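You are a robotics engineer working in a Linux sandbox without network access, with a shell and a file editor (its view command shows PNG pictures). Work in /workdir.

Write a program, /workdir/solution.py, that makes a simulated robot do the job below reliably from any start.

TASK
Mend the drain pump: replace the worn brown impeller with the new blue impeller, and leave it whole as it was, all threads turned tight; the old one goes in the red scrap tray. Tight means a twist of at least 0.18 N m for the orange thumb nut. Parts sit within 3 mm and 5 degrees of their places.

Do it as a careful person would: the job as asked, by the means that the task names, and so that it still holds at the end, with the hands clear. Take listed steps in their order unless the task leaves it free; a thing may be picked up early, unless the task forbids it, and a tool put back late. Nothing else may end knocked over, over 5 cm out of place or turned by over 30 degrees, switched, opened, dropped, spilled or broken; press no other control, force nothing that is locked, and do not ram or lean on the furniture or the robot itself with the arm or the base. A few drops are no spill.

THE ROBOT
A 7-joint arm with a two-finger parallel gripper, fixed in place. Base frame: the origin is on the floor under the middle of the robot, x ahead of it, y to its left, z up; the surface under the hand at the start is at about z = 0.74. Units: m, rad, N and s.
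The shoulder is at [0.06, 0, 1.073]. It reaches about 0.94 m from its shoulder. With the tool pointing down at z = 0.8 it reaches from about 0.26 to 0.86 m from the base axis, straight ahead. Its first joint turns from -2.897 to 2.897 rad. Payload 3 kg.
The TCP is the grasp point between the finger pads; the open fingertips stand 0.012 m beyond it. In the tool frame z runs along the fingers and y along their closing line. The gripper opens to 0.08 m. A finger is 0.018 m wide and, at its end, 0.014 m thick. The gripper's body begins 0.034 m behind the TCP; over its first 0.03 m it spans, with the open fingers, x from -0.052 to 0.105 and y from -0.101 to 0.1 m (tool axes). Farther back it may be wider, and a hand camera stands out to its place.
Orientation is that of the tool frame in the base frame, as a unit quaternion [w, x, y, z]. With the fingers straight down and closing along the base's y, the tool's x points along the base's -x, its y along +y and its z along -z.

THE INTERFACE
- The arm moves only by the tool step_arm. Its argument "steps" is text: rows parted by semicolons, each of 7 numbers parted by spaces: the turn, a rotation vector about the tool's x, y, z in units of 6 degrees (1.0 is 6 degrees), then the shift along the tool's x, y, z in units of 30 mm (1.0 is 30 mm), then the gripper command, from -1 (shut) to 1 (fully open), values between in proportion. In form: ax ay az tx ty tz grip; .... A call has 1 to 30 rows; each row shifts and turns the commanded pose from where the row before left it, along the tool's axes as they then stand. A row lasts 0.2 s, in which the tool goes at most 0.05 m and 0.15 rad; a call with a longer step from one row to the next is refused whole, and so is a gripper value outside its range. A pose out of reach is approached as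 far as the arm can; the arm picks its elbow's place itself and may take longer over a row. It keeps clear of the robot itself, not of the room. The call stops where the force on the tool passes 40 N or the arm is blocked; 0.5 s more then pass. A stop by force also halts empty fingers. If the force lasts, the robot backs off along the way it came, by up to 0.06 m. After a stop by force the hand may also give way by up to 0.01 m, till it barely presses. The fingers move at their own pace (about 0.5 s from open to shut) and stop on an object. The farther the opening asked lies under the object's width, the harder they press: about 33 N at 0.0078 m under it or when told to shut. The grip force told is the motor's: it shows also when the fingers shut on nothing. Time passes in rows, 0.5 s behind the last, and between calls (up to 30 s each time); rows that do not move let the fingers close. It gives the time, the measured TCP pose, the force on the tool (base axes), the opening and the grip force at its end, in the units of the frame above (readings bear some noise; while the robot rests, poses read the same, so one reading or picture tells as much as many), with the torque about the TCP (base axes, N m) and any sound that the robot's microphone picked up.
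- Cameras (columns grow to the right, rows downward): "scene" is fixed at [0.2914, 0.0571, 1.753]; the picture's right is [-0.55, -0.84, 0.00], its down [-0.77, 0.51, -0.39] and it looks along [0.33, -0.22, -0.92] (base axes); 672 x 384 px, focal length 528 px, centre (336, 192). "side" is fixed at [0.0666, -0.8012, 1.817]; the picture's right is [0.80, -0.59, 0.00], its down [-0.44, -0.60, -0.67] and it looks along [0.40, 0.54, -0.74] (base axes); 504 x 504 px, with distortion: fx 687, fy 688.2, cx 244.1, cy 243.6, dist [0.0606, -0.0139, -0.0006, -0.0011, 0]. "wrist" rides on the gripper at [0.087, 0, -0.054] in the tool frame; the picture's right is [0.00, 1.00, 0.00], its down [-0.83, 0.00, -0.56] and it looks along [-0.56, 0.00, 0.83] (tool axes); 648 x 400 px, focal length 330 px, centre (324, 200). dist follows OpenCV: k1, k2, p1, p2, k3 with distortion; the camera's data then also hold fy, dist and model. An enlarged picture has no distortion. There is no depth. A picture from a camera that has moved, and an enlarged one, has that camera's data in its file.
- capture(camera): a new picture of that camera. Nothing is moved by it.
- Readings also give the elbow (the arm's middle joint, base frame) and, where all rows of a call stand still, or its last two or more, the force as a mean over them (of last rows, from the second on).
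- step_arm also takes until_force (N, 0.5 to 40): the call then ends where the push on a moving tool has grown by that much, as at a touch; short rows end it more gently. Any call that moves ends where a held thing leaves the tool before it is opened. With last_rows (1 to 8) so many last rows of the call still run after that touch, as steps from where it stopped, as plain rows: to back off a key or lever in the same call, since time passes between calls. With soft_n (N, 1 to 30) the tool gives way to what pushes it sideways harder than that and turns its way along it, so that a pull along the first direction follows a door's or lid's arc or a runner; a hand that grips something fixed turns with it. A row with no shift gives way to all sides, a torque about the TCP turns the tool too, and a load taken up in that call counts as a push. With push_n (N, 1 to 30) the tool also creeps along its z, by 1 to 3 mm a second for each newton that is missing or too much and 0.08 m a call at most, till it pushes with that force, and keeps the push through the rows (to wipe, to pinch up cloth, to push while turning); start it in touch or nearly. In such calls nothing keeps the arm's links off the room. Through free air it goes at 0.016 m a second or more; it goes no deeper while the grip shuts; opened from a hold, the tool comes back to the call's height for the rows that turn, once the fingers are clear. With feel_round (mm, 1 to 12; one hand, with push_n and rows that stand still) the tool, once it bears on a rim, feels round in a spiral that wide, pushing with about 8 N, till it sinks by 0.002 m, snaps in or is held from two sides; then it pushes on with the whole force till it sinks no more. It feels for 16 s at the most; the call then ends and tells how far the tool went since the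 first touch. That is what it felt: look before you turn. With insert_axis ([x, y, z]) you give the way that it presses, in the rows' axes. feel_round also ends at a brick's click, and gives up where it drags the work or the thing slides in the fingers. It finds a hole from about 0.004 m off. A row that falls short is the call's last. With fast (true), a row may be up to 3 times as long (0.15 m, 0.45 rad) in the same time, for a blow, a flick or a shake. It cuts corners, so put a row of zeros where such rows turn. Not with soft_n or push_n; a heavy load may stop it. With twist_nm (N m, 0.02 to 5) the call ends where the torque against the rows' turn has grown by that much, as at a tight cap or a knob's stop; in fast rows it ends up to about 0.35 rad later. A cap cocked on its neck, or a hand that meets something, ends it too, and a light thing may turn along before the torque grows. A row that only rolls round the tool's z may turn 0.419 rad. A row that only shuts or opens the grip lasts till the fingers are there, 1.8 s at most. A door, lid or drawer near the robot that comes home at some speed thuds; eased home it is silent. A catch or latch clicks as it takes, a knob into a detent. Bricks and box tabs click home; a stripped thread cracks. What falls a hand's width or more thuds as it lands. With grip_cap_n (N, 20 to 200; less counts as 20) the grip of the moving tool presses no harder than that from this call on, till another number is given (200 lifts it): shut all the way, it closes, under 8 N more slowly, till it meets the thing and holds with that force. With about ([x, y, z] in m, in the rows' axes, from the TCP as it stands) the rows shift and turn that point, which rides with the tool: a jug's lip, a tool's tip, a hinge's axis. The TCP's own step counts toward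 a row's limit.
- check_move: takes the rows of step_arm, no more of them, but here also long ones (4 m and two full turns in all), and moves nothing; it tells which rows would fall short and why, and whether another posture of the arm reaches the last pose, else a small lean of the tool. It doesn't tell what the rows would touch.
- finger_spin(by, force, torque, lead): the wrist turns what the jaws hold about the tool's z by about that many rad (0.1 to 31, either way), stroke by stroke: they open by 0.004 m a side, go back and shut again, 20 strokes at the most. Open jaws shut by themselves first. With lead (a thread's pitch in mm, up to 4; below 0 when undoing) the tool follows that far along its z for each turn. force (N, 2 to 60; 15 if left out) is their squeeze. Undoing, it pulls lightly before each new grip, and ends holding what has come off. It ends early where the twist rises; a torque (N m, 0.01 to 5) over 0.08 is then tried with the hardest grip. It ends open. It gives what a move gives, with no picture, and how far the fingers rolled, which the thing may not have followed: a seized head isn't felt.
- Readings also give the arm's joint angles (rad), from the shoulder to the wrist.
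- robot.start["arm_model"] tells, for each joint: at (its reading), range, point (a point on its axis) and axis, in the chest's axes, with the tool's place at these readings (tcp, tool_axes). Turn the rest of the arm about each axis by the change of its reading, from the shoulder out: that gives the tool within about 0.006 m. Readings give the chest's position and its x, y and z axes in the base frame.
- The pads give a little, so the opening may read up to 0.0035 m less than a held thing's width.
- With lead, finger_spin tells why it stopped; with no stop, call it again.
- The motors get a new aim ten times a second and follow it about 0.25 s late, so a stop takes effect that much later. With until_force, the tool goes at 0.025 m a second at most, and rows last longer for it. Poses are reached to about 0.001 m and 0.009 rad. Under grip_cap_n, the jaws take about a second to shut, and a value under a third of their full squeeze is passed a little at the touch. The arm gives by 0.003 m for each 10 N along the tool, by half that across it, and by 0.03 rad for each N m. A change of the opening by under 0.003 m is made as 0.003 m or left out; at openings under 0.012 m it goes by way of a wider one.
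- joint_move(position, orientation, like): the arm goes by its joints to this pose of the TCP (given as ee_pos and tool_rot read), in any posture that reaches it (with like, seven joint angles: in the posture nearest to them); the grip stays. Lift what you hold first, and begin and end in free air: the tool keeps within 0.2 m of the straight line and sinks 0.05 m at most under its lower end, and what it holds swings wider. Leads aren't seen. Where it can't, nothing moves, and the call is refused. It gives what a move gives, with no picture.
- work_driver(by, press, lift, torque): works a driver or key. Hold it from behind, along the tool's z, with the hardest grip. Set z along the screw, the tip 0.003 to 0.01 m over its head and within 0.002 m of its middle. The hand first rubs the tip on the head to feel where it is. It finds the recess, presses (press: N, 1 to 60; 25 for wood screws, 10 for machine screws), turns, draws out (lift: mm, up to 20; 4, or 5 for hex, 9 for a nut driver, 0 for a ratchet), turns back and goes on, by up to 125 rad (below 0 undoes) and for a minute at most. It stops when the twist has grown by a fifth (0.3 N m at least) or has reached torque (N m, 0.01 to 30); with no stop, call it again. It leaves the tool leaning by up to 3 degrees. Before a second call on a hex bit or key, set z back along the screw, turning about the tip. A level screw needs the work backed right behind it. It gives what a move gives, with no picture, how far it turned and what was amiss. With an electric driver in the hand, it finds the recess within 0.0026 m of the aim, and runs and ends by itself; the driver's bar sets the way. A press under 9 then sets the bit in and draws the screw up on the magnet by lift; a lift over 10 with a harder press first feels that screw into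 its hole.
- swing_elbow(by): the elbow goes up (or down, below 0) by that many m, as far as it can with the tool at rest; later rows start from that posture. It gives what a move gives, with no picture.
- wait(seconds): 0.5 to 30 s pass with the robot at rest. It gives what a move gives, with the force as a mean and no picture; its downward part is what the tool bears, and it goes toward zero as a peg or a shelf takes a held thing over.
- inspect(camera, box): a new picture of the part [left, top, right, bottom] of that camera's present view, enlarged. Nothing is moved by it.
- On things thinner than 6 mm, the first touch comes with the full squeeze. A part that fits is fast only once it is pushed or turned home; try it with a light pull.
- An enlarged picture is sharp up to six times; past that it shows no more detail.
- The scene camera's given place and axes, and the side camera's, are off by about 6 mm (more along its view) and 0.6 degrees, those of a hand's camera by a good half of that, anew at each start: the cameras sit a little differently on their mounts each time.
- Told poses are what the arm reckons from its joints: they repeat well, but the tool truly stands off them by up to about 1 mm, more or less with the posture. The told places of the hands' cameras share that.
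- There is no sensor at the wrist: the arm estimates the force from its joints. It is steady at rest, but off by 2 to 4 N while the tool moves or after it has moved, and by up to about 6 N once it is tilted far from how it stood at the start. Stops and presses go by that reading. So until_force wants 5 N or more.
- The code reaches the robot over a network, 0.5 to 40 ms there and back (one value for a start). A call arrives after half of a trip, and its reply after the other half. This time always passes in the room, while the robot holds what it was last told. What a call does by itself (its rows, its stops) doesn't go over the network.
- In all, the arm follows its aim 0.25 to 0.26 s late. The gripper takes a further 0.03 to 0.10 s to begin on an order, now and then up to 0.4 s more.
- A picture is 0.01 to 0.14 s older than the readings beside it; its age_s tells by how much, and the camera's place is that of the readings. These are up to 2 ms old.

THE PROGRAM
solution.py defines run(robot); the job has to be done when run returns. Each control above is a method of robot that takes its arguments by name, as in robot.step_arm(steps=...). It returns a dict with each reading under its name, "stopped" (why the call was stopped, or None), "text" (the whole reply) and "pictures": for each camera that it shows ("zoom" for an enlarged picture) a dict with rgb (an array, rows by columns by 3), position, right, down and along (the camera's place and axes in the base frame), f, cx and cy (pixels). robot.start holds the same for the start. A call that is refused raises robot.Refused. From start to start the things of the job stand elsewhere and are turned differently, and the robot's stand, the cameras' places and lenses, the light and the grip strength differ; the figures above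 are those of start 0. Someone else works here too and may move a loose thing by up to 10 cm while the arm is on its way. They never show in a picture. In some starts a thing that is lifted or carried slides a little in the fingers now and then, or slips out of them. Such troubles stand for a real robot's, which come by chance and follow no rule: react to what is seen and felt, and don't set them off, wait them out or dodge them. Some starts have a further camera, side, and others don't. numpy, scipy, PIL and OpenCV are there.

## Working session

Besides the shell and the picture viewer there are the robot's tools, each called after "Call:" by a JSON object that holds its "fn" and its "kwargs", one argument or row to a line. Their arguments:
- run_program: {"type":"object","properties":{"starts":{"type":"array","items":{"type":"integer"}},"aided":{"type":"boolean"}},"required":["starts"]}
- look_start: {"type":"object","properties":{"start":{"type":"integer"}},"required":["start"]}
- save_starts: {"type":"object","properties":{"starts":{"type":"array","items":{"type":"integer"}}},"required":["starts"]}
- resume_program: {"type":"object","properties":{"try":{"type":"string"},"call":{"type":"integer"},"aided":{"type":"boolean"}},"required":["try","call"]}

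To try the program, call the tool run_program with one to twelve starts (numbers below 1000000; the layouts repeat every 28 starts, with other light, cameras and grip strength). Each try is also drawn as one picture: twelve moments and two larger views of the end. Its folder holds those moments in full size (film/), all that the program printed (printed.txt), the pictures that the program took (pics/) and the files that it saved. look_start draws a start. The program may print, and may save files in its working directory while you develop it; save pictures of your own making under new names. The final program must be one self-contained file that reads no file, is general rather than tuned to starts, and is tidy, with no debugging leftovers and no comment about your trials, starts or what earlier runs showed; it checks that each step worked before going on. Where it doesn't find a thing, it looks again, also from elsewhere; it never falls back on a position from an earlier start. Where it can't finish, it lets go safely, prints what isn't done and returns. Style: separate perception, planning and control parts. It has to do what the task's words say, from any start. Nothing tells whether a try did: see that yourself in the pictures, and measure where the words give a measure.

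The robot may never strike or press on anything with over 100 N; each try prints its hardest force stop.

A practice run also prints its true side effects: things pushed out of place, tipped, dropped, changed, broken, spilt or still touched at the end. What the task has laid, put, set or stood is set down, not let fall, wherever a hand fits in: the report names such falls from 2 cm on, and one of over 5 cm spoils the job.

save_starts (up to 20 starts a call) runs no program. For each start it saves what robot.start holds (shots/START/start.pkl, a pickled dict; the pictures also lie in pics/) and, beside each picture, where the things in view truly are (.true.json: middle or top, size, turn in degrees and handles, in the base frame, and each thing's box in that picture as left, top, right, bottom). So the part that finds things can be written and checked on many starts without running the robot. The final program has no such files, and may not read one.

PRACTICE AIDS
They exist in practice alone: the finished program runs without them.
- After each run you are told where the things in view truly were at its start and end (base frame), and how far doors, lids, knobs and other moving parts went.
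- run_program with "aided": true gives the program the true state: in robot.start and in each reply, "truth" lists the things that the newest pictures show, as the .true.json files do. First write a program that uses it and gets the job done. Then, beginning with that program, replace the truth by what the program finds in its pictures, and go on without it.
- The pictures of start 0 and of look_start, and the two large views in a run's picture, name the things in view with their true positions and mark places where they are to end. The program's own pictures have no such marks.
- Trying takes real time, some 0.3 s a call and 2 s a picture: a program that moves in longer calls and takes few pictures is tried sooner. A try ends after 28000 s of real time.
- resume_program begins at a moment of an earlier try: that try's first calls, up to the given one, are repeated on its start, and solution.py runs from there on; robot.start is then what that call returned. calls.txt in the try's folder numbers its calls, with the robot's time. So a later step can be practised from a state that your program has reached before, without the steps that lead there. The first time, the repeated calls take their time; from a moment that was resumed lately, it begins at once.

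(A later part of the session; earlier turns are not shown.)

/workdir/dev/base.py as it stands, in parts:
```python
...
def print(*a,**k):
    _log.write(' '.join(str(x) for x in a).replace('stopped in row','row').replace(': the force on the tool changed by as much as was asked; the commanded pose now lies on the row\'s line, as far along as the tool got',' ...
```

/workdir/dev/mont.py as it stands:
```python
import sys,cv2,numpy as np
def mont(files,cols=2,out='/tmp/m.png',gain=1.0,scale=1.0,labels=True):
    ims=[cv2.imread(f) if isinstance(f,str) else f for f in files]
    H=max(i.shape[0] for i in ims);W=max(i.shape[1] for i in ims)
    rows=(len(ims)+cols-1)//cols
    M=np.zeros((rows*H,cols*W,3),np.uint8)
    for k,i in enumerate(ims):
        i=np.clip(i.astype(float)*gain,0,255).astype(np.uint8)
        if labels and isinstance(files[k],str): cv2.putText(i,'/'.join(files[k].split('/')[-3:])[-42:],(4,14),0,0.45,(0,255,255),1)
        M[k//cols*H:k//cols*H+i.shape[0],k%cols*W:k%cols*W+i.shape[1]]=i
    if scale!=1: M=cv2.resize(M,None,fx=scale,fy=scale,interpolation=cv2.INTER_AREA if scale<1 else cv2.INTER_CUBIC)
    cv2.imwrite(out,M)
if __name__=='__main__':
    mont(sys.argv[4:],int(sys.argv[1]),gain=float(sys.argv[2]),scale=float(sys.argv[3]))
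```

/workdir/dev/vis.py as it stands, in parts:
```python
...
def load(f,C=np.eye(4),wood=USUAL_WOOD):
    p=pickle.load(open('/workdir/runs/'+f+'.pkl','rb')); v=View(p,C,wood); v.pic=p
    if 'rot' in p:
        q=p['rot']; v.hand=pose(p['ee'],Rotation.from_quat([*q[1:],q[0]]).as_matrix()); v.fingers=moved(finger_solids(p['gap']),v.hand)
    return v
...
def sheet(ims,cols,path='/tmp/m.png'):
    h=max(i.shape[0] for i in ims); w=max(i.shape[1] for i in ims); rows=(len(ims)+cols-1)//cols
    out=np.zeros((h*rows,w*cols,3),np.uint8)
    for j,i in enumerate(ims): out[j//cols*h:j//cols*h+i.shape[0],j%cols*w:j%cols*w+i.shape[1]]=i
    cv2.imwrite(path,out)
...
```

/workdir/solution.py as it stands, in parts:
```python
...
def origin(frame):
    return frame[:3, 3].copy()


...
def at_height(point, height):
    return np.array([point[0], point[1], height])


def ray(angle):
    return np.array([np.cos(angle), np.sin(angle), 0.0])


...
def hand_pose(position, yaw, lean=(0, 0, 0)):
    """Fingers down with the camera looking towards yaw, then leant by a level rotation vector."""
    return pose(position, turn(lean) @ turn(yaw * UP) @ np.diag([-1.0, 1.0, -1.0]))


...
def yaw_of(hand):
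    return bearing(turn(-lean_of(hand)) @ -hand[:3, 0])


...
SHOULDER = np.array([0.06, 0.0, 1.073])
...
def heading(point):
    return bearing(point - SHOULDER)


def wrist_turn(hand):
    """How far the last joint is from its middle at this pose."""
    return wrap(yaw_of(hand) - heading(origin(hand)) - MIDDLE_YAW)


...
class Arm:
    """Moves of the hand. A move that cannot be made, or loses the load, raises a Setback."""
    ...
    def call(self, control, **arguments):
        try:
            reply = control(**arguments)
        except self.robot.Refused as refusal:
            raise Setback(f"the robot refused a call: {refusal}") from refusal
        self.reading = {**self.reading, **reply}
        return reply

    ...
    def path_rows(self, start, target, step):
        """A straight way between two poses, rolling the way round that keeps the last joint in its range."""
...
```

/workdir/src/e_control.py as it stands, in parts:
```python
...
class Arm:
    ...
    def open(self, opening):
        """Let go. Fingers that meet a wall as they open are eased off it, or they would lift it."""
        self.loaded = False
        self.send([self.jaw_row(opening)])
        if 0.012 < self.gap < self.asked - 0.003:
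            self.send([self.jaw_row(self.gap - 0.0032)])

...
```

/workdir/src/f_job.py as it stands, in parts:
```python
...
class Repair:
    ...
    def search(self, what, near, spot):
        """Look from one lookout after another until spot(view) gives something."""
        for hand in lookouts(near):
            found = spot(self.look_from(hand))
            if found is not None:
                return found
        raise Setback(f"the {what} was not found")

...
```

View /tmp/m.png

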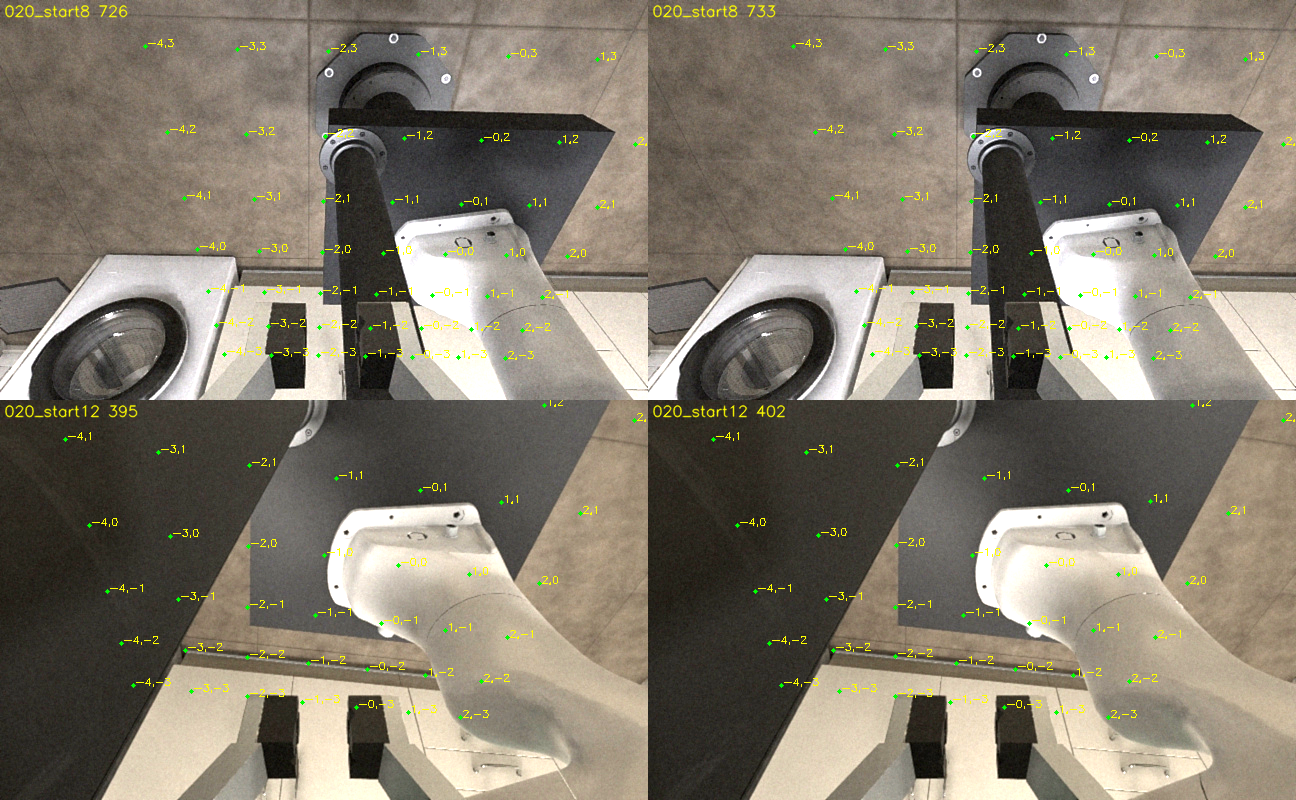

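```bash
cd /workdir && cat src/[a-e]_*.py > solution.py && cat >> solution.py <<'EOF'

import re
def run(robot):
    arm=Arm(robot)
    def st(tag):
        r=arm.reading; h=heading(origin(arm.pose)); a=np.cross(ray(h),np.subtract(r['elbow'],SHOULDER))[2]
        print(tag,'t',r['t'],np.round(r['ee_pos'],2),np.round(r['joint angles'],2),np.round(r['elbow'],2),'aside %.2f'%a,r['stopped'] or '')
    def jm(T,like=True):
        h=heading(origin(T)); x,y,z,w=Rotation.from_matrix(T[:3,:3]).as_quat()
        k=dict(like=list(map(float,[h,-0.3,0,2.3,0,1.05,arm.middle_roll-wrist_turn(T)]))) if like else {}
        try:
            arm.call(robot.joint_move,position=list(map(float,origin(T))),orientation=[w,x,y,z],**k); st(' ok'); return True
        except Setback as e: print(' refused',end='')
    st('start'); h0=heading(origin(arm.pose)); y0=yaw_of(arm.pose)
    for c in ('scene','side'):
        pass
    out=[]
    for r in (.42,.55,.7):
      for dh in (-.6,-.2,0,.2):
        for z in (1.08,1.25):
            T=hand_pose(at_height(SHOULDER+r*ray(h0+dh),z),y0+.3); rows=arm.path_rows(arm.pose,T,.04)
            t=robot.check_move(steps="; ".join(" ".join(f"{v:.4f}" for v in row) for row in rows))['text']
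            out.append('r%.2f dh%.1f z%.2f %s'%(r,dh,z,'ok' if 'would fall short: row' not in t else 'X%s/%d%s'%(re.search(r'row (\d+)',t).group(1),len(rows),'n' if 'no clear' in t else '')))
    print(' | '.join(out))
    for r,dh,z,like in ((.55,0,1.1,True),(.55,0,1.1,False),(.6,-.4,1.1,True),(.6,-.4,1.1,False),(.6,-.4,1.1,True),(.45,-.5,1.08,True)):
        print('jm',r,dh,z,like,end=''); jm(hand_pose(at_height(SHOULDER+r*ray(h0+dh),z),h0+dh),like); print()
    arm.call(robot.capture,camera='side')
EOF
```

```text
(no output)
```

Call:
{"fn": "run_program", "kwargs": {
  "starts": [16,7],
  "aided": true
}}

```text
start 16: the program ran to its end; ended at 4 s after 31 calls; force stops 0; side effects: none; picture: runs/022_start16/film.png
truly, at the start (base frame, m): pump body middle [0.026, 0.511, 0.79], turned -12.0 degrees; blue impeller middle [-0.157, 0.717, 0.761], turned 80.0 degrees; seal ring middle [0.026, 0.511, 0.819], turned -12.0 degrees; pump cover middle [0.029, 0.524, 0.846], turned -12.0 degrees; orange thumb nut middle [0.036, 0.562, 0.84], turned -12.0 degrees; orange thumb nut middle [-0.023, 0.495, 0.84], turned -12.0 degrees; orange thumb nut middle [0.065, 0.477, 0.84], turned -12.0 degrees; worn brown impeller middle [0.026, 0.511, 0.815], turned -12.0 degrees; scrap top [0.392, 0.683, 0.744], turned -10.0 degrees
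truly, at the end (base frame, m): pump body middle [0.026, 0.511, 0.79], turned -12.0 degrees; blue impeller middle [-0.157, 0.717, 0.761], turned 80.0 degrees; pump cover middle [0.029, 0.524, 0.846], turned -12.0 degrees; orange thumb nut middle [0.036, 0.562, 0.84], turned -12.0 degrees; orange thumb nut middle [-0.023, 0.495, 0.84], turned -12.0 degrees; orange thumb nut middle [0.065, 0.477, 0.84], turned -12.0 degrees; worn brown impeller middle [0.026, 0.511, 0.815], turned -12.0 degrees; scrap top [0.392, 0.683, 0.744], turned -10.0 degrees; spares tray middle [-0.166, 0.694, 0.748], turned 6.0 degrees
start t 0.0 [-0.18  0.37  1.08] [ 0.92 -0.74  1.06  2.35  0.66  1.28  1.62] [-0.11 -0.1   1.33] aside 0.20 
r0.42 dh-0.6 z1.08 X4/7 | r0.42 dh-0.6 z1.25 X4/8 | r0.42 dh-0.2 z1.08 ok | r0.42 dh-0.2 z1.25 X5/5 | r0.42 dh0.0 z1.08 ok | r0.42 dh0.0 z1.25 X5/5n | r0.42 dh0.2 z1.08 ok | r0.42 dh0.2 z1.25 X4/5n | r0.55 dh-0.6 z1.08 X6/8 | r0.55 dh-0.6 z1.25 X5/9 | r0.55 dh-0.2 z1.08 ok | r0.55 dh-0.2 z1.25 X6/6n | r0.55 dh0.0 z1.08 ok | r0.55 dh0.0 z1.25 ok | r0.55 dh0.2 z1.08 ok | r0.55 dh0.2 z1.25 ok | r0.70 dh-0.6 z1.08 X6/11 | r0.70 dh-0.6 z1.25 X6/12n | r0.70 dh-0.2 z1.08 X6/8 | r0.70 dh-0.2 z1.25 X6/9n | r0.70 dh0.0 z1.08 X7/7 | r0.70 dh0.0 z1.25 X6/8n | r0.70 dh0.2 z1.08 ok | r0.70 dh0.2 z1.25 X8/9n
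jm 0.55 0 1.1 True refused
jm 0.55 0 1.1 False ok t 4.0 [-0.24  0.46  1.1 ] [ 0.34 -1.1   1.29  1.92  1.03  1.64 -0.69] [-0.22 -0.01  1.24] aside 0.24 

jm 0.6 -0.4 1.1 True refused
jm 0.6 -0.4 1.1 False refused
jm 0.6 -0.4 1.1 True refused
jm 0.45 -0.5 1.08 True refused

start 7: the program ran to its end; ended at 8 s after 31 calls; force stops 0; side effects: none; picture: runs/022_start7/film.png
truly, at the start (base frame, m): pump body middle [0.192, 0.599, 0.79], turned -17.0 degrees; blue impeller middle [-0.186, 0.616, 0.761], turned 148.0 degrees; seal ring middle [0.192, 0.599, 0.819], turned -17.0 degrees; pump cover middle [0.196, 0.612, 0.846], turned -17.0 degrees; orange thumb nut middle [0.207, 0.649, 0.84], turned -17.0 degrees; orange thumb nut middle [0.141, 0.588, 0.84], turned -17.0 degrees; orange thumb nut middle [0.227, 0.561, 0.84], turned -17.0 degrees; worn brown impeller middle [0.192, 0.599, 0.815], turned -17.0 degrees; scrap top [0.394, 0.607, 0.744], turned 25.0 degrees; spares tray middle [-0.164, 0.647, 0.748], turned 8.0 degrees
truly, at the end (base frame, m): pump body middle [0.192, 0.599, 0.79], turned -17.0 degrees; blue impeller middle [-0.186, 0.616, 0.761], turned 148.0 degrees; seal ring middle [0.192, 0.599, 0.819], turned -17.0 degrees; pump cover middle [0.196, 0.612, 0.846], turned -17.0 degrees; orange thumb nut middle [0.207, 0.649, 0.84], turned -17.0 degrees; orange thumb nut middle [0.141, 0.588, 0.84], turned -17.0 degrees; orange thumb nut middle [0.227, 0.561, 0.84], turned -17.0 degrees; worn brown impeller middle [0.192, 0.599, 0.815], turned -17.0 degrees; scrap top [0.394, 0.607, 0.744], turned 25.0 degrees; red scrap tray middle [0.394, 0.607, 0.754], turned 25.0 degrees
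start t 0.0 [-0.    0.39  1.06] [ 1.04 -0.58  0.65  2.57  0.39  1.09  1.42] [-0.04 -0.08  1.37] aside 0.12 
r0.42 dh-0.6 z1.08 ok | r0.42 dh-0.6 z1.25 ok | r0.42 dh-0.2 z1.08 ok | r0.42 dh-0.2 z1.25 ok | r0.42 dh0.0 z1.08 ok | r0.42 dh0.0 z1.25 ok | r0.42 dh0.2 z1.08 ok | r0.42 dh0.2 z1.25 X6/6 | r0.55 dh-0.6 z1.08 ok | r0.55 dh-0.6 z1.25 ok | r0.55 dh-0.2 z1.08 ok | r0.55 dh-0.2 z1.25 ok | r0.55 dh0.0 z1.08 ok | r0.55 dh0.0 z1.25 ok | r0.55 dh0.2 z1.08 ok | r0.55 dh0.2 z1.25 X7/7n | r0.70 dh-0.6 z1.08 ok | r0.70 dh-0.6 z1.25 ok | r0.70 dh-0.2 z1.08 ok | r0.70 dh-0.2 z1.25 ok | r0.70 dh0.0 z1.08 ok | r0.70 dh0.0 z1.25 X10/10n | r0.70 dh0.2 z1.08 ok | r0.70 dh0.2 z1.25 ok
jm 0.55 0 1.1 True ok t 2.9 [-0.03  0.54  1.1 ] [ 1.66 -0.01  0.08  2.01  0.    1.15 -0.01] [0.05 0.08 1.39] aside 0.00 

jm 0.55 0 1.1 False ok t 3.6 [-0.03  0.54  1.1 ] [ 1.66 -0.01  0.08  2.01  0.    1.15 -0.  ] [0.05 0.08 1.39] aside 0.00 

jm 0.6 -0.4 1.1 True ok t 4.9 [0.2  0.58 1.1 ] [ 1.4   0.14 -0.07  1.82  0.01  1.19 -0.01] [0.09 0.12 1.37] aside 0.00 

jm 0.6 -0.4 1.1 False ok t 5.7 [0.2  0.58 1.1 ] [ 1.4   0.14 -0.07  1.82  0.01  1.19 -0.01] [0.09 0.12 1.37] aside 0.00 

jm 0.6 -0.4 1.1 True ok t 6.4 [0.2  0.58 1.1 ] [ 1.4   0.14 -0.07  1.82  0.01  1.19 -0.01] [0.09 0.12 1.37] aside 0.00 

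jm 0.45 -0.5 1.08 True ok t 8.0 [0.21 0.42 1.08] [ 1.17 -0.3   0.06  2.37  0.02  1.07 -0.02] [ 0.05 -0.01  1.4 ] aside 0.01
```

```bash
cd /workdir && python3 - <<'EOF'
import pickle,numpy as np
for s in (16,7,9,10,27):
    d=pickle.load(open(f'/workdir/shots/{s}/start.pkl','rb')); P=np.array(d['arm_model']['point'])+[0,0,1.073]
    print(s,'elbow',P[3].round(3),'wrist',P[4].round(3),'flange',P[6].round(3), d['chest axes'][0])
EOF
cat > /tmp/t.py <<'EOF'
exec(open('/workdir/dev/vis.py').read())
ims=[]
for f in ('runs/022_start16/pics/'+x for x in sorted(__import__('os').listdir('runs/022_start16/pics')) if x.endswith('png')): print(f); ims.append(np.clip(cv2.imread(f)*1.6,0,255).astype(np.uint8))
ims.append(np.clip(cv2.imread('shots/16/pics/000_wrist.png')*1.6,0,255).astype(np.uint8))
sheet(ims,2)
EOF
python3 /tmp/t.py
```

```text
16 elbow [-0.108 -0.104  1.333] wrist [-0.179  0.28   1.287] flange [-0.183  0.368  1.18 ] [1.0, 0.0, 0.0]
7 elbow [-0.044 -0.077  1.373] wrist [-0.017  0.299  1.262] flange [-0.004  0.386  1.155] [1.0, -0.0004, 0.0]
9 elbow [-0.015  0.012  1.391] wrist [-0.015  0.397  1.313] flange [-0.011  0.485  1.206] [1.0, -0.0004, 0.0]
10 elbow [-0.037  0.011  1.384] wrist [-0.038  0.396  1.308] flange [-0.033  0.484  1.201] [1.0, -0.0004, 0.0]
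27 elbow [-0.024  0.013  1.388] wrist [-0.05   0.394  1.298] flange [-0.051  0.482  1.191] [1.0, -0.0004, 0.0]
runs/022_start16/pics/000_scene.png
runs/022_start16/pics/000_side.png
runs/022_start16/pics/000_wrist.png
runs/022_start16/pics/031_side.png
```

View /tmp/m.png

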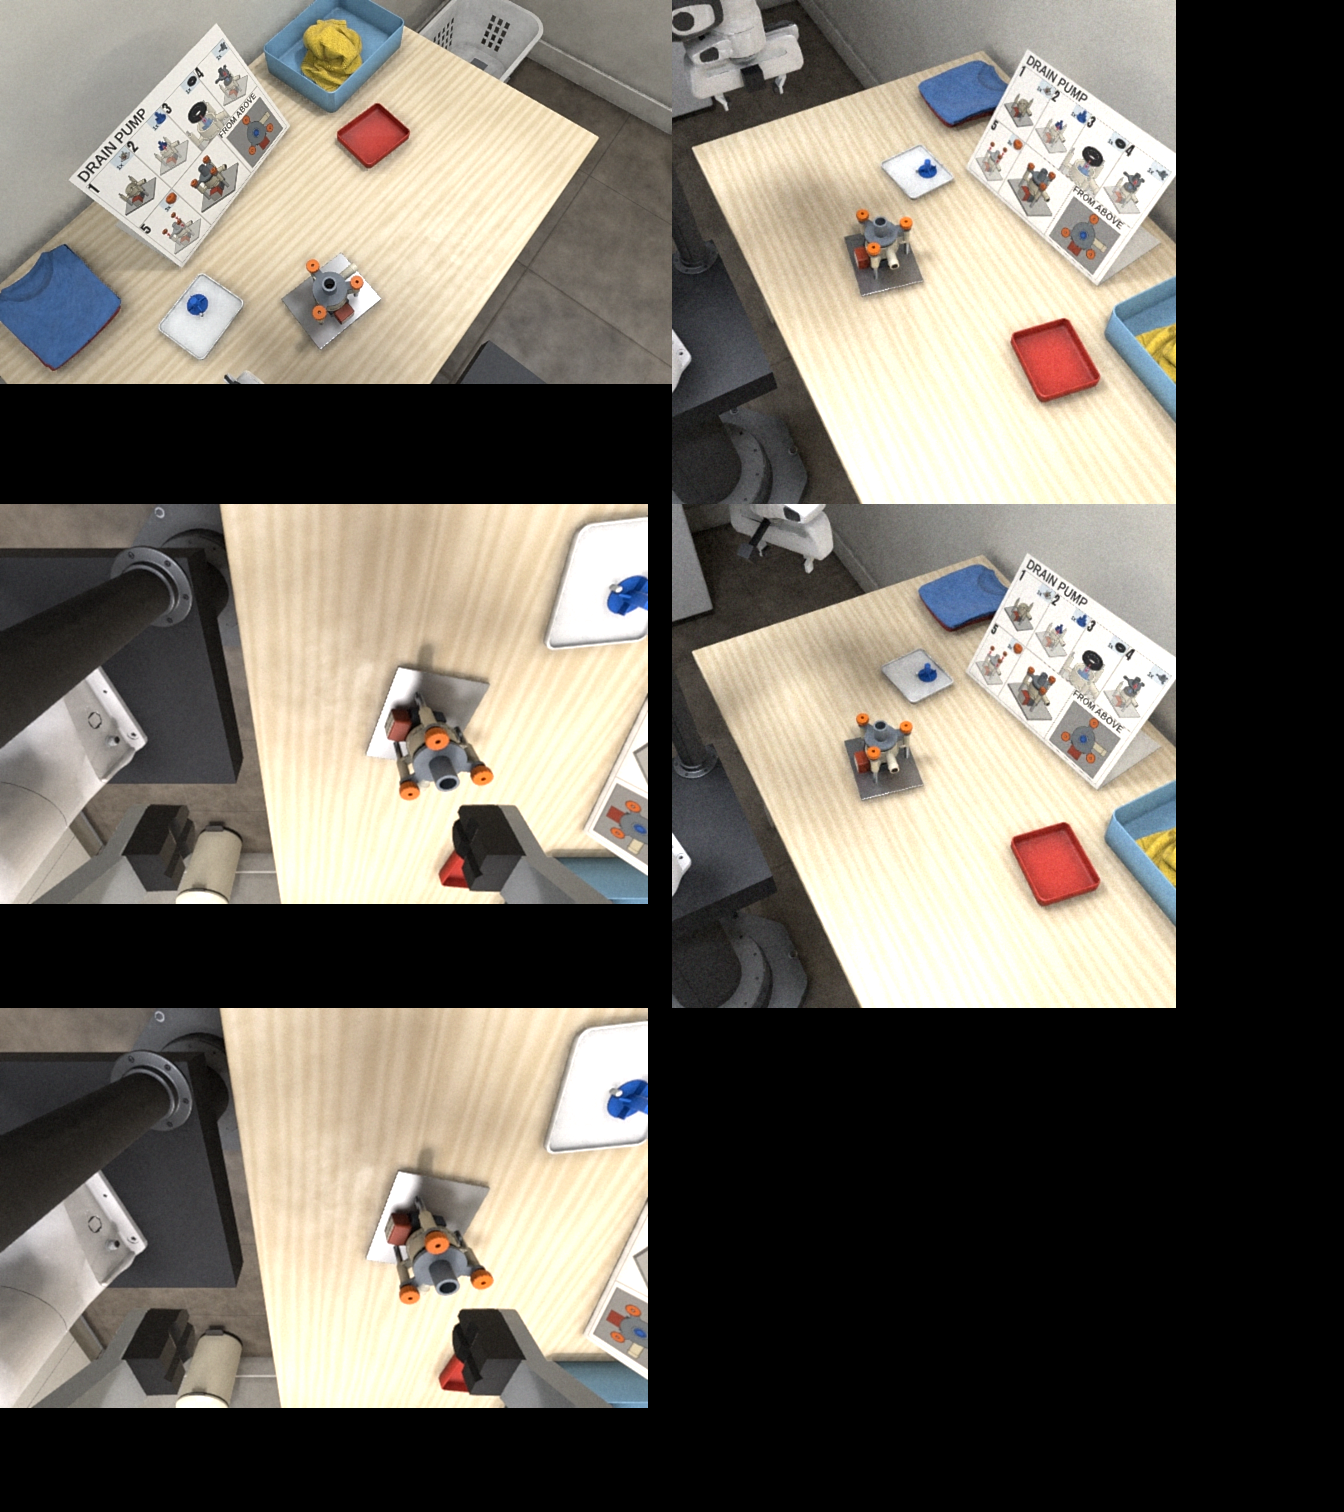

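```bash
cd /workdir && wc -l src/*.py && cat src/a_geometry.py src/b_models.py
```

```text
  252 src/a_geometry.py
  177 src/b_models.py
  532 src/c_perception.py
  233 src/d_planning.py
  231 src/e_control.py
  471 src/f_job.py
 1896 total
"""Replace the impeller of a drain pump.

The pump is taken apart (three thumb nuts, cover, seal ring, worn impeller) and
put together again round the new impeller. Every part is found by fitting a
model of its edges to pictures of the hand camera, both where it lies and in the
fingers, and every step is checked before the next one begins.

Sections: geometry, models, perception, planning, control, the job.
Units are m, rad, N and s; poses are 4 x 4 matrices in the base frame.
"""
import copy
from contextlib import suppress
from dataclasses import dataclass
from functools import cached_property
from typing import NamedTuple

import cv2
import numpy as np
from scipy import ndimage
from scipy.spatial.transform import Rotation

MM = 0.001
X, Y, UP = np.eye(3)
TABLE = 0.74


# =============================================================================
# Geometry
# =============================================================================

def turn(rotvec):
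    return Rotation.from_rotvec(rotvec).as_matrix()


def rotvec_of(matrix):
    return Rotation.from_matrix(matrix).as_rotvec()


def pose(position=(0, 0, 0), rotation=None):
    result = np.eye(4)
    result[:3, 3] = position
    if rotation is not None:
        result[:3, :3] = rotation
    return result


def spin(yaw):
    return pose(rotation=turn(yaw * UP))


def inverse(frame):
    return np.linalg.inv(frame)


def apply(frame, points):
    return np.asarray(points) @ frame[:3, :3].T + frame[:3, 3]


def origin(frame):
    return frame[:3, 3].copy()


def shifted(frame, shift):
    return pose(shift) @ frame


def turned(frame, rotvec, about):
    return pose(about, turn(rotvec)) @ pose(-about) @ frame


def at_height(point, height):
    return np.array([point[0], point[1], height])


def ray(angle):
    return np.array([np.cos(angle), np.sin(angle), 0.0])


def bearing(vector):
    return float(np.arctan2(vector[1], vector[0]))


def tilt_of(frame):
    return float(np.arccos(np.clip(frame[2, 2], -1, 1)))


def unit(vector):
    return vector / (np.linalg.norm(vector, axis=-1, keepdims=True) + 1e-12)


def wrap(angle, period=2 * np.pi):
    return (angle + period / 2) % period - period / 2


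def flat_distance(a, b):
    return float(np.hypot(a[0] - b[0], a[1] - b[1]))


def lattice(*axes):
    return np.stack(np.meshgrid(*axes, indexing="ij"), -1).reshape(-1, len(axes))


def spread(low, high, step):
    return np.linspace(low, high, int(np.ceil((high - low) / step - 1e-6)) + 1)


def hand_pose(position, yaw, lean=(0, 0, 0)):
    """Fingers down with the camera looking towards yaw, then leant by a level rotation vector."""
    return pose(position, turn(lean) @ turn(yaw * UP) @ np.diag([-1.0, 1.0, -1.0]))


def lean_of(hand):
    axis = np.cross(-UP, hand[:3, 2])
    return unit(axis) * np.arctan2(np.linalg.norm(axis), -hand[2, 2])


def lean_angle(hand):
    return float(np.linalg.norm(lean_of(hand)))


def yaw_of(hand):
    return bearing(turn(-lean_of(hand)) @ -hand[:3, 0])


def gap_between(a, b):
    """How far two poses are apart, as the distance of points 4 cm from their origins."""
    step = inverse(a) @ b
    return np.linalg.norm(np.r_[origin(step), 0.04 * rotvec_of(step[:3, :3])])


def _slab(start, step, low, high):
    step = np.where(np.abs(step) < 1e-12, 1e-12, step)
    a, b = (low - start) / step, (high - start) / step
    return np.minimum(a, b), np.maximum(a, b)


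def _line(a, b, spacing):
    count = max(2, int(np.linalg.norm(b - a) / spacing))
    share = (np.arange(count)[:, None] + 0.5) / count
    return a + share * (b - a), np.tile(unit(b - a), (count, 1))


def _circle(radius, height, spacing):
    angle = np.linspace(0, 2 * np.pi, max(12, int(2 * np.pi * radius / spacing)), endpoint=False)
    cos, sin = np.cos(angle), np.sin(angle)
    return np.c_[radius * cos, radius * sin, height + 0 * cos], np.c_[-sin, cos, 0 * cos]


class Solid:
    """A piece of a model. 'show' names those of its edges that pictures can be matched to."""

    SKIN = 0.2 * MM     # solids are shrunk by this much so as not to hide their own edges

    def __init__(self, show, colour):
        self.place, self.show, self.colour = np.eye(4), show.split(), colour


class Tube(Solid):
    """An upright cylinder, with or without a bore. Sizes are given in mm."""

    def __init__(self, radius, low, high, bore=0.0, x=0.0, show="top bottom sides", colour=None):
        super().__init__(show, colour)
        self.radius, self.low, self.high, self.bore = np.array([radius, low, high, bore]) * MM
        self.place = pose(x * MM * X)

    def edges(self, eye, spacing):
        for name, radius, height in (("top", self.radius, self.high), ("bottom", self.radius, self.low),
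                                     ("mouth", self.bore, self.high), ("outlet", self.bore, self.low)):
            if name in self.show:
                yield _circle(radius, height, spacing)
        distance = np.hypot(*eye[:2])
        if "sides" in self.show and distance > 1.5 * self.radius:
            for sign in (-1, 1):
                foot = self.radius * ray(bearing(eye) + sign * np.arccos(self.radius / distance))
                yield _line(foot + self.low * UP, foot + self.high * UP, spacing)

    def surface(self, spacing):
        radii = spread(self.bore, self.radius, spacing)
        heights = spread(self.low - self.SKIN, self.high + self.SKIN, spacing)
        circles = [(radius, height) for radius in (radii[1:] + radii[:-1]) / 2 for height in heights[[0, -1]]]
        circles += [(self.radius, height) for height in (heights[1:] + heights[:-1]) / 2]
        return np.concatenate([_circle(radius, height, spacing)[0] for radius, height in circles])

    @staticmethod
    def _chord(points, step, radius):
        a = np.sum(step[:, :2] ** 2, 1) + 1e-15
        b = np.sum(points[:, :2] * step[:, :2], 1)
        root = np.sqrt(np.maximum(b * b - a * (np.sum(points[:, :2] ** 2, 1) - radius ** 2), 0))
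        return (-b - root) / a, (-b + root) / a

    def hides(self, points, eye):
        step = eye - points
        enter, leave = _slab(points[:, 2], step[:, 2], self.low - self.SKIN / 4, self.high + self.SKIN / 4)
        near, far = self._chord(points, step, self.radius - self.SKIN)
        enter, leave = np.maximum(np.maximum(enter, near), 0), np.minimum(np.minimum(leave, far), 1)
        blocked = leave > enter
        if self.bore:
            near, far = self._chord(points, step, self.bore + self.SKIN)
            blocked &= (near > enter) | (far < leave)
        return blocked


class Box(Solid):
    """A box between two corners, given in mm."""

    def __init__(self, low, high, show="", colour=None):
        super().__init__(show, colour)
        self.low, self.high = np.minimum(low, high) * MM, np.maximum(low, high) * MM

    def edges(self, eye, spacing):
        (x0, y0, z0), (x1, y1, z1) = self.low, self.high
        corners = [(x0, y0), (x1, y0), (x1, y1), (x0, y1)]
        for name, height in (("top", z1), ("bottom", z0)):
            if name in self.show:
                for a, b in zip(corners, corners[1:] + corners[:1]):
                    yield _line(at_height(a, height), at_height(b, height), 1.5 * spacing)

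    def surface(self, spacing):
        low, high = self.low - self.SKIN, self.high + self.SKIN
        points = lattice(*[spread(a, b, spacing) for a, b in zip(low, high)])
        return points[np.any(np.isclose(points, low) | np.isclose(points, high), 1)]

    def hides(self, points, eye):
        skin = self.SKIN * np.array([1, 1, -0.25])
        enter, leave = _slab(points, eye - points, self.low + skin, self.high - skin)
        return np.minimum(leave.min(1), 1) > np.maximum(enter.max(1), 0)


def moved(solids, frame):
    copies = [copy.copy(solid) for solid in solids]
    for solid in copies:
        solid.place = frame @ solid.place
    return copies


def around(solids, angles):
    return [solid for angle in angles for solid in moved(solids, spin(angle))]


def surface_of(solids, spacing):
    return np.concatenate([apply(solid.place, solid.surface(spacing)) for solid in solids])


def hidden_by(solids, points, eye):
    """Which of the points the solids hide from the eye. A seam between two solids counts as hidden."""
    hidden = np.zeros(len(points), bool)
    for solid in solids:
        back = inverse(solid.place)
        hidden |= solid.hides(apply(back, points), apply(back, eye))
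    return hidden


# =============================================================================
# Models
# =============================================================================

STUD_ANGLES = np.radians([90, 210, 330])
STUD_CIRCLE = 52 * MM
STUD_TIP = 101 * MM
PUMP_TOP = 125 * MM
TRAY_FLOOR, TRAY_HEIGHT = 4 * MM, 31 * MM
SUPPORTS = np.array([0, TRAY_FLOOR, 8 * MM])     # heights of the table, a tray's floor and the base plate
TRAY_INSIDE = np.array([128, 108]) * MM

PUMP_BODY = [
    Box((-80, -65, 0), (80, 65, 8), "top"),                         # base plate
    Box((-17.4, -55.4, 10), (17.4, -30, 39), "top"),                # coil
    Box((-14, -52, 38), (14, -36, 39), colour="red"),
    Box((-24, -29, 8), (24, 24, 38)),                               # motor
    Tube(34, 50, 56.6, show="bottom"),                              # flange
    Tube(30.9, 56.6, 78.4, 25.2, show="top mouth sides"),           # housing
    Box((25, -11, 54), (78, 11, 76)),                               # outlet
] + around([
    Tube(4.9, 8, 50, x=52, show="sides"),                           # leg
    Tube(7.5, 50, 87, x=52),                                        # post
    Tube(2.7, 87, 101, x=52, show="top sides"),                     # stud
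    Box((28, -2, 52), (46, 2, 72)),                                 # web
], STUD_ANGLES)

TRAY_WALLS = around([Box((64, -57, -4), (67, 57, 27)), Box((-67, 54, -4), (67, 57, 27))], [0, np.pi])


@dataclass(frozen=True, eq=False)
class Part:
    """A kind of loose part. Its frame is at the middle of its foot, with z along its axis."""
    name: str
    colour: str
    solids: list
    radius: float
    height: float
    symmetry: int       # it looks the same so many times in a turn; 0 if it is round
    seat: float         # height of its foot above the table when it is fitted
    entry: float        # height at which its foot meets the pump when it is lowered
    grip: float         # height of the TCP above its foot
    waist: float        # height of the middle of the cylinder by which it is gripped
    width: float        # of that cylinder
    opening: float      # of the jaws round it
    squeeze: float      # opening asked for to hold it
    give: float = 0.0   # how far it may squash in the jaws

    @property
    def middle(self):
        return 0.45 * self.height * UP

    @property
    def core(self):
        """The solids that are round about its axis."""
        return [solid for solid in self.solids if isinstance(solid, Tube) and not origin(solid.place).any()]


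def impeller(name, colour):
    solids = [Tube(22, 0, 2.5, show="top bottom", colour=colour),
              Tube(7, 2.5, 33.7, show="top sides", colour=colour)]
    solids += around([Box((6, -1.25, 2.5), (21.5, 1.25, 12.3), "top")], np.arange(4) * np.pi / 2)
    return Part(name, colour, solids, radius=0.022, height=0.034, symmetry=4, seat=0.0575, entry=0.079,
                grip=0.0355, waist=0.027, width=0.014, opening=0.026, squeeze=0.0)


WORN = impeller("worn impeller", "brown")
SPARE = impeller("new impeller", "blue")
RING = Part("seal ring", "black",
            [Tube(28.8, 6, 15, 14.9, show="top bottom sides mouth", colour="black"),
             Tube(24.3, 0, 6, 14.9, show="outlet")],
            radius=0.029, height=0.015, symmetry=0, seat=0.072, entry=0.079,
            grip=0.0205, waist=0.0105, width=0.0576, opening=0.070, squeeze=0.042, give=0.016)
COVER = Part("cover", "grey",
             [Tube(33, 0, 5, 10.25, show="top bottom", colour="grey"),
              Tube(14, 5, 38, 10.25, show="top sides mouth", colour="grey")]
             + around([Tube(10.5, 0, 5, 3.7, x=52, show="top bottom mouth outlet", colour="grey"),
                       Box((30, -8, 0), (46, 8, 5), "top")], STUD_ANGLES),
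             radius=0.063, height=0.038, symmetry=3, seat=0.087, entry=STUD_TIP,
             grip=0.026, waist=0.026, width=0.028, opening=0.045, squeeze=0.0)
NUT = Part("thumb nut", "orange",
           [Tube(12.63, 5.85, 14.9, 3.16, show="top bottom", colour="orange"),
            Tube(11.73, 14.9, 16, 3.16, show="top mouth", colour="orange"),
            Tube(6.9, 0, 5.85, 3.16, show="bottom")],
           radius=0.013, height=0.016, symmetry=0, seat=0.0924, entry=STUD_TIP,
           grip=0.018, waist=0.011, width=0.0253, opening=0.033, squeeze=0.0)

THREAD_PITCH = 1 * MM
THREAD_LENGTH = 6 * MM      # a nut that is off its thread stands so high on the stud's plain end


def finger_solids(gap):
    """The fingers in the tool frame."""
    inner = gap / 2 / MM
    return [solid for side in (-1, 1) for solid in (
        Box((-9.5, side * (inner + 0.5), -12), (9.5, side * (inner + 16), 12)),
        Box((-11, side * (inner + 3), -34), (11, side * (inner + 28), -6)))]


PALM = [Box((-52, -101, -64), (52, 101, -32)), Box((52, -32, -84), (109, 32, -32))]
NECK = [Tube(52, -250, -64)]


@dataclass(eq=False)
class Item:
    """One loose part and what is known of it."""
    part: Part
    seat: np.ndarray            # its place in the pump's frame
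    fitted: bool = True
    height: float = 0.0         # above its seat, while it is fitted
    frame: np.ndarray = None    # where it was last seen; None if it has to be sought
    near: np.ndarray = None     # where it went missing
    grip: np.ndarray = None     # its place in the tool frame when it was last held

    @property
    def name(self):
        return self.part.name

    @property
    def middle(self):
        return apply(self.frame, self.part.middle)

    def solids(self, frame=None):
        return moved(self.part.solids, self.frame if frame is None else frame)


class Work:
    """What is known of the things on the table."""

    def __init__(self):
        self.nuts = [Item(NUT, pose(STUD_CIRCLE * ray(angle) + NUT.seat * UP)) for angle in STUD_ANGLES]
        self.cover, self.ring, self.worn = (Item(part, pose(part.seat * UP)) for part in (COVER, RING, WORN))
        self.spare = Item(SPARE, pose(SPARE.seat * UP), fitted=False)
        self.items = self.nuts + [self.cover, self.ring, self.worn, self.spare]
        self.pump = self.tray = self.held = None

    def seat(self, item):
        return self.pump @ item.seat

    def fitted_solids(self, parts=(NUT, COVER, RING, WORN, SPARE), but=None):
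        """The fitted parts of these kinds, in the pump's frame."""
        return [solid for item in self.items if item.fitted and item.part in parts and item is not but
                for solid in item.solids(shifted(item.seat, item.height * UP))]

    def pump_model(self):
        return PUMP_BODY + self.fitted_solids((NUT, COVER, RING))

    def loose(self, but=None):
        return [item for item in self.items
                if not item.fitted and item.frame is not None and item not in (but, self.held)]

    def loose_solids(self, but=None):
        return [solid for item in self.loose(but) for solid in item.solids()]

    def load_solids(self, hand):
        return self.held.solids(hand @ self.held.grip) if self.held else []

    def surroundings(self, item):
        """All known solids but those of one item."""
        tray = [] if self.tray is None else moved(TRAY_WALLS, self.tray)
        return moved(PUMP_BODY + self.fitted_solids(but=item), self.pump) + self.loose_solids(but=item) + tray

    def twins(self, item):
        """Middles of the other items of the same kind."""
        return [apply(self.seat(other), other.part.middle) if other.fitted else other.middle for other in self.items
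                if other.part is item.part and other is not item and (other.fitted or other.frame is not None)]

    def lose(self, item, near):
        item.fitted, item.frame, item.near = False, None, near
        if self.held is item:
            self.held = None

    def in_tray(self, item):
        x, y, z = apply(inverse(self.tray), item.middle)
        return bool(np.all(np.abs([x, y]) < TRAY_INSIDE / 2 - 0.012) and z < 0.022)
```

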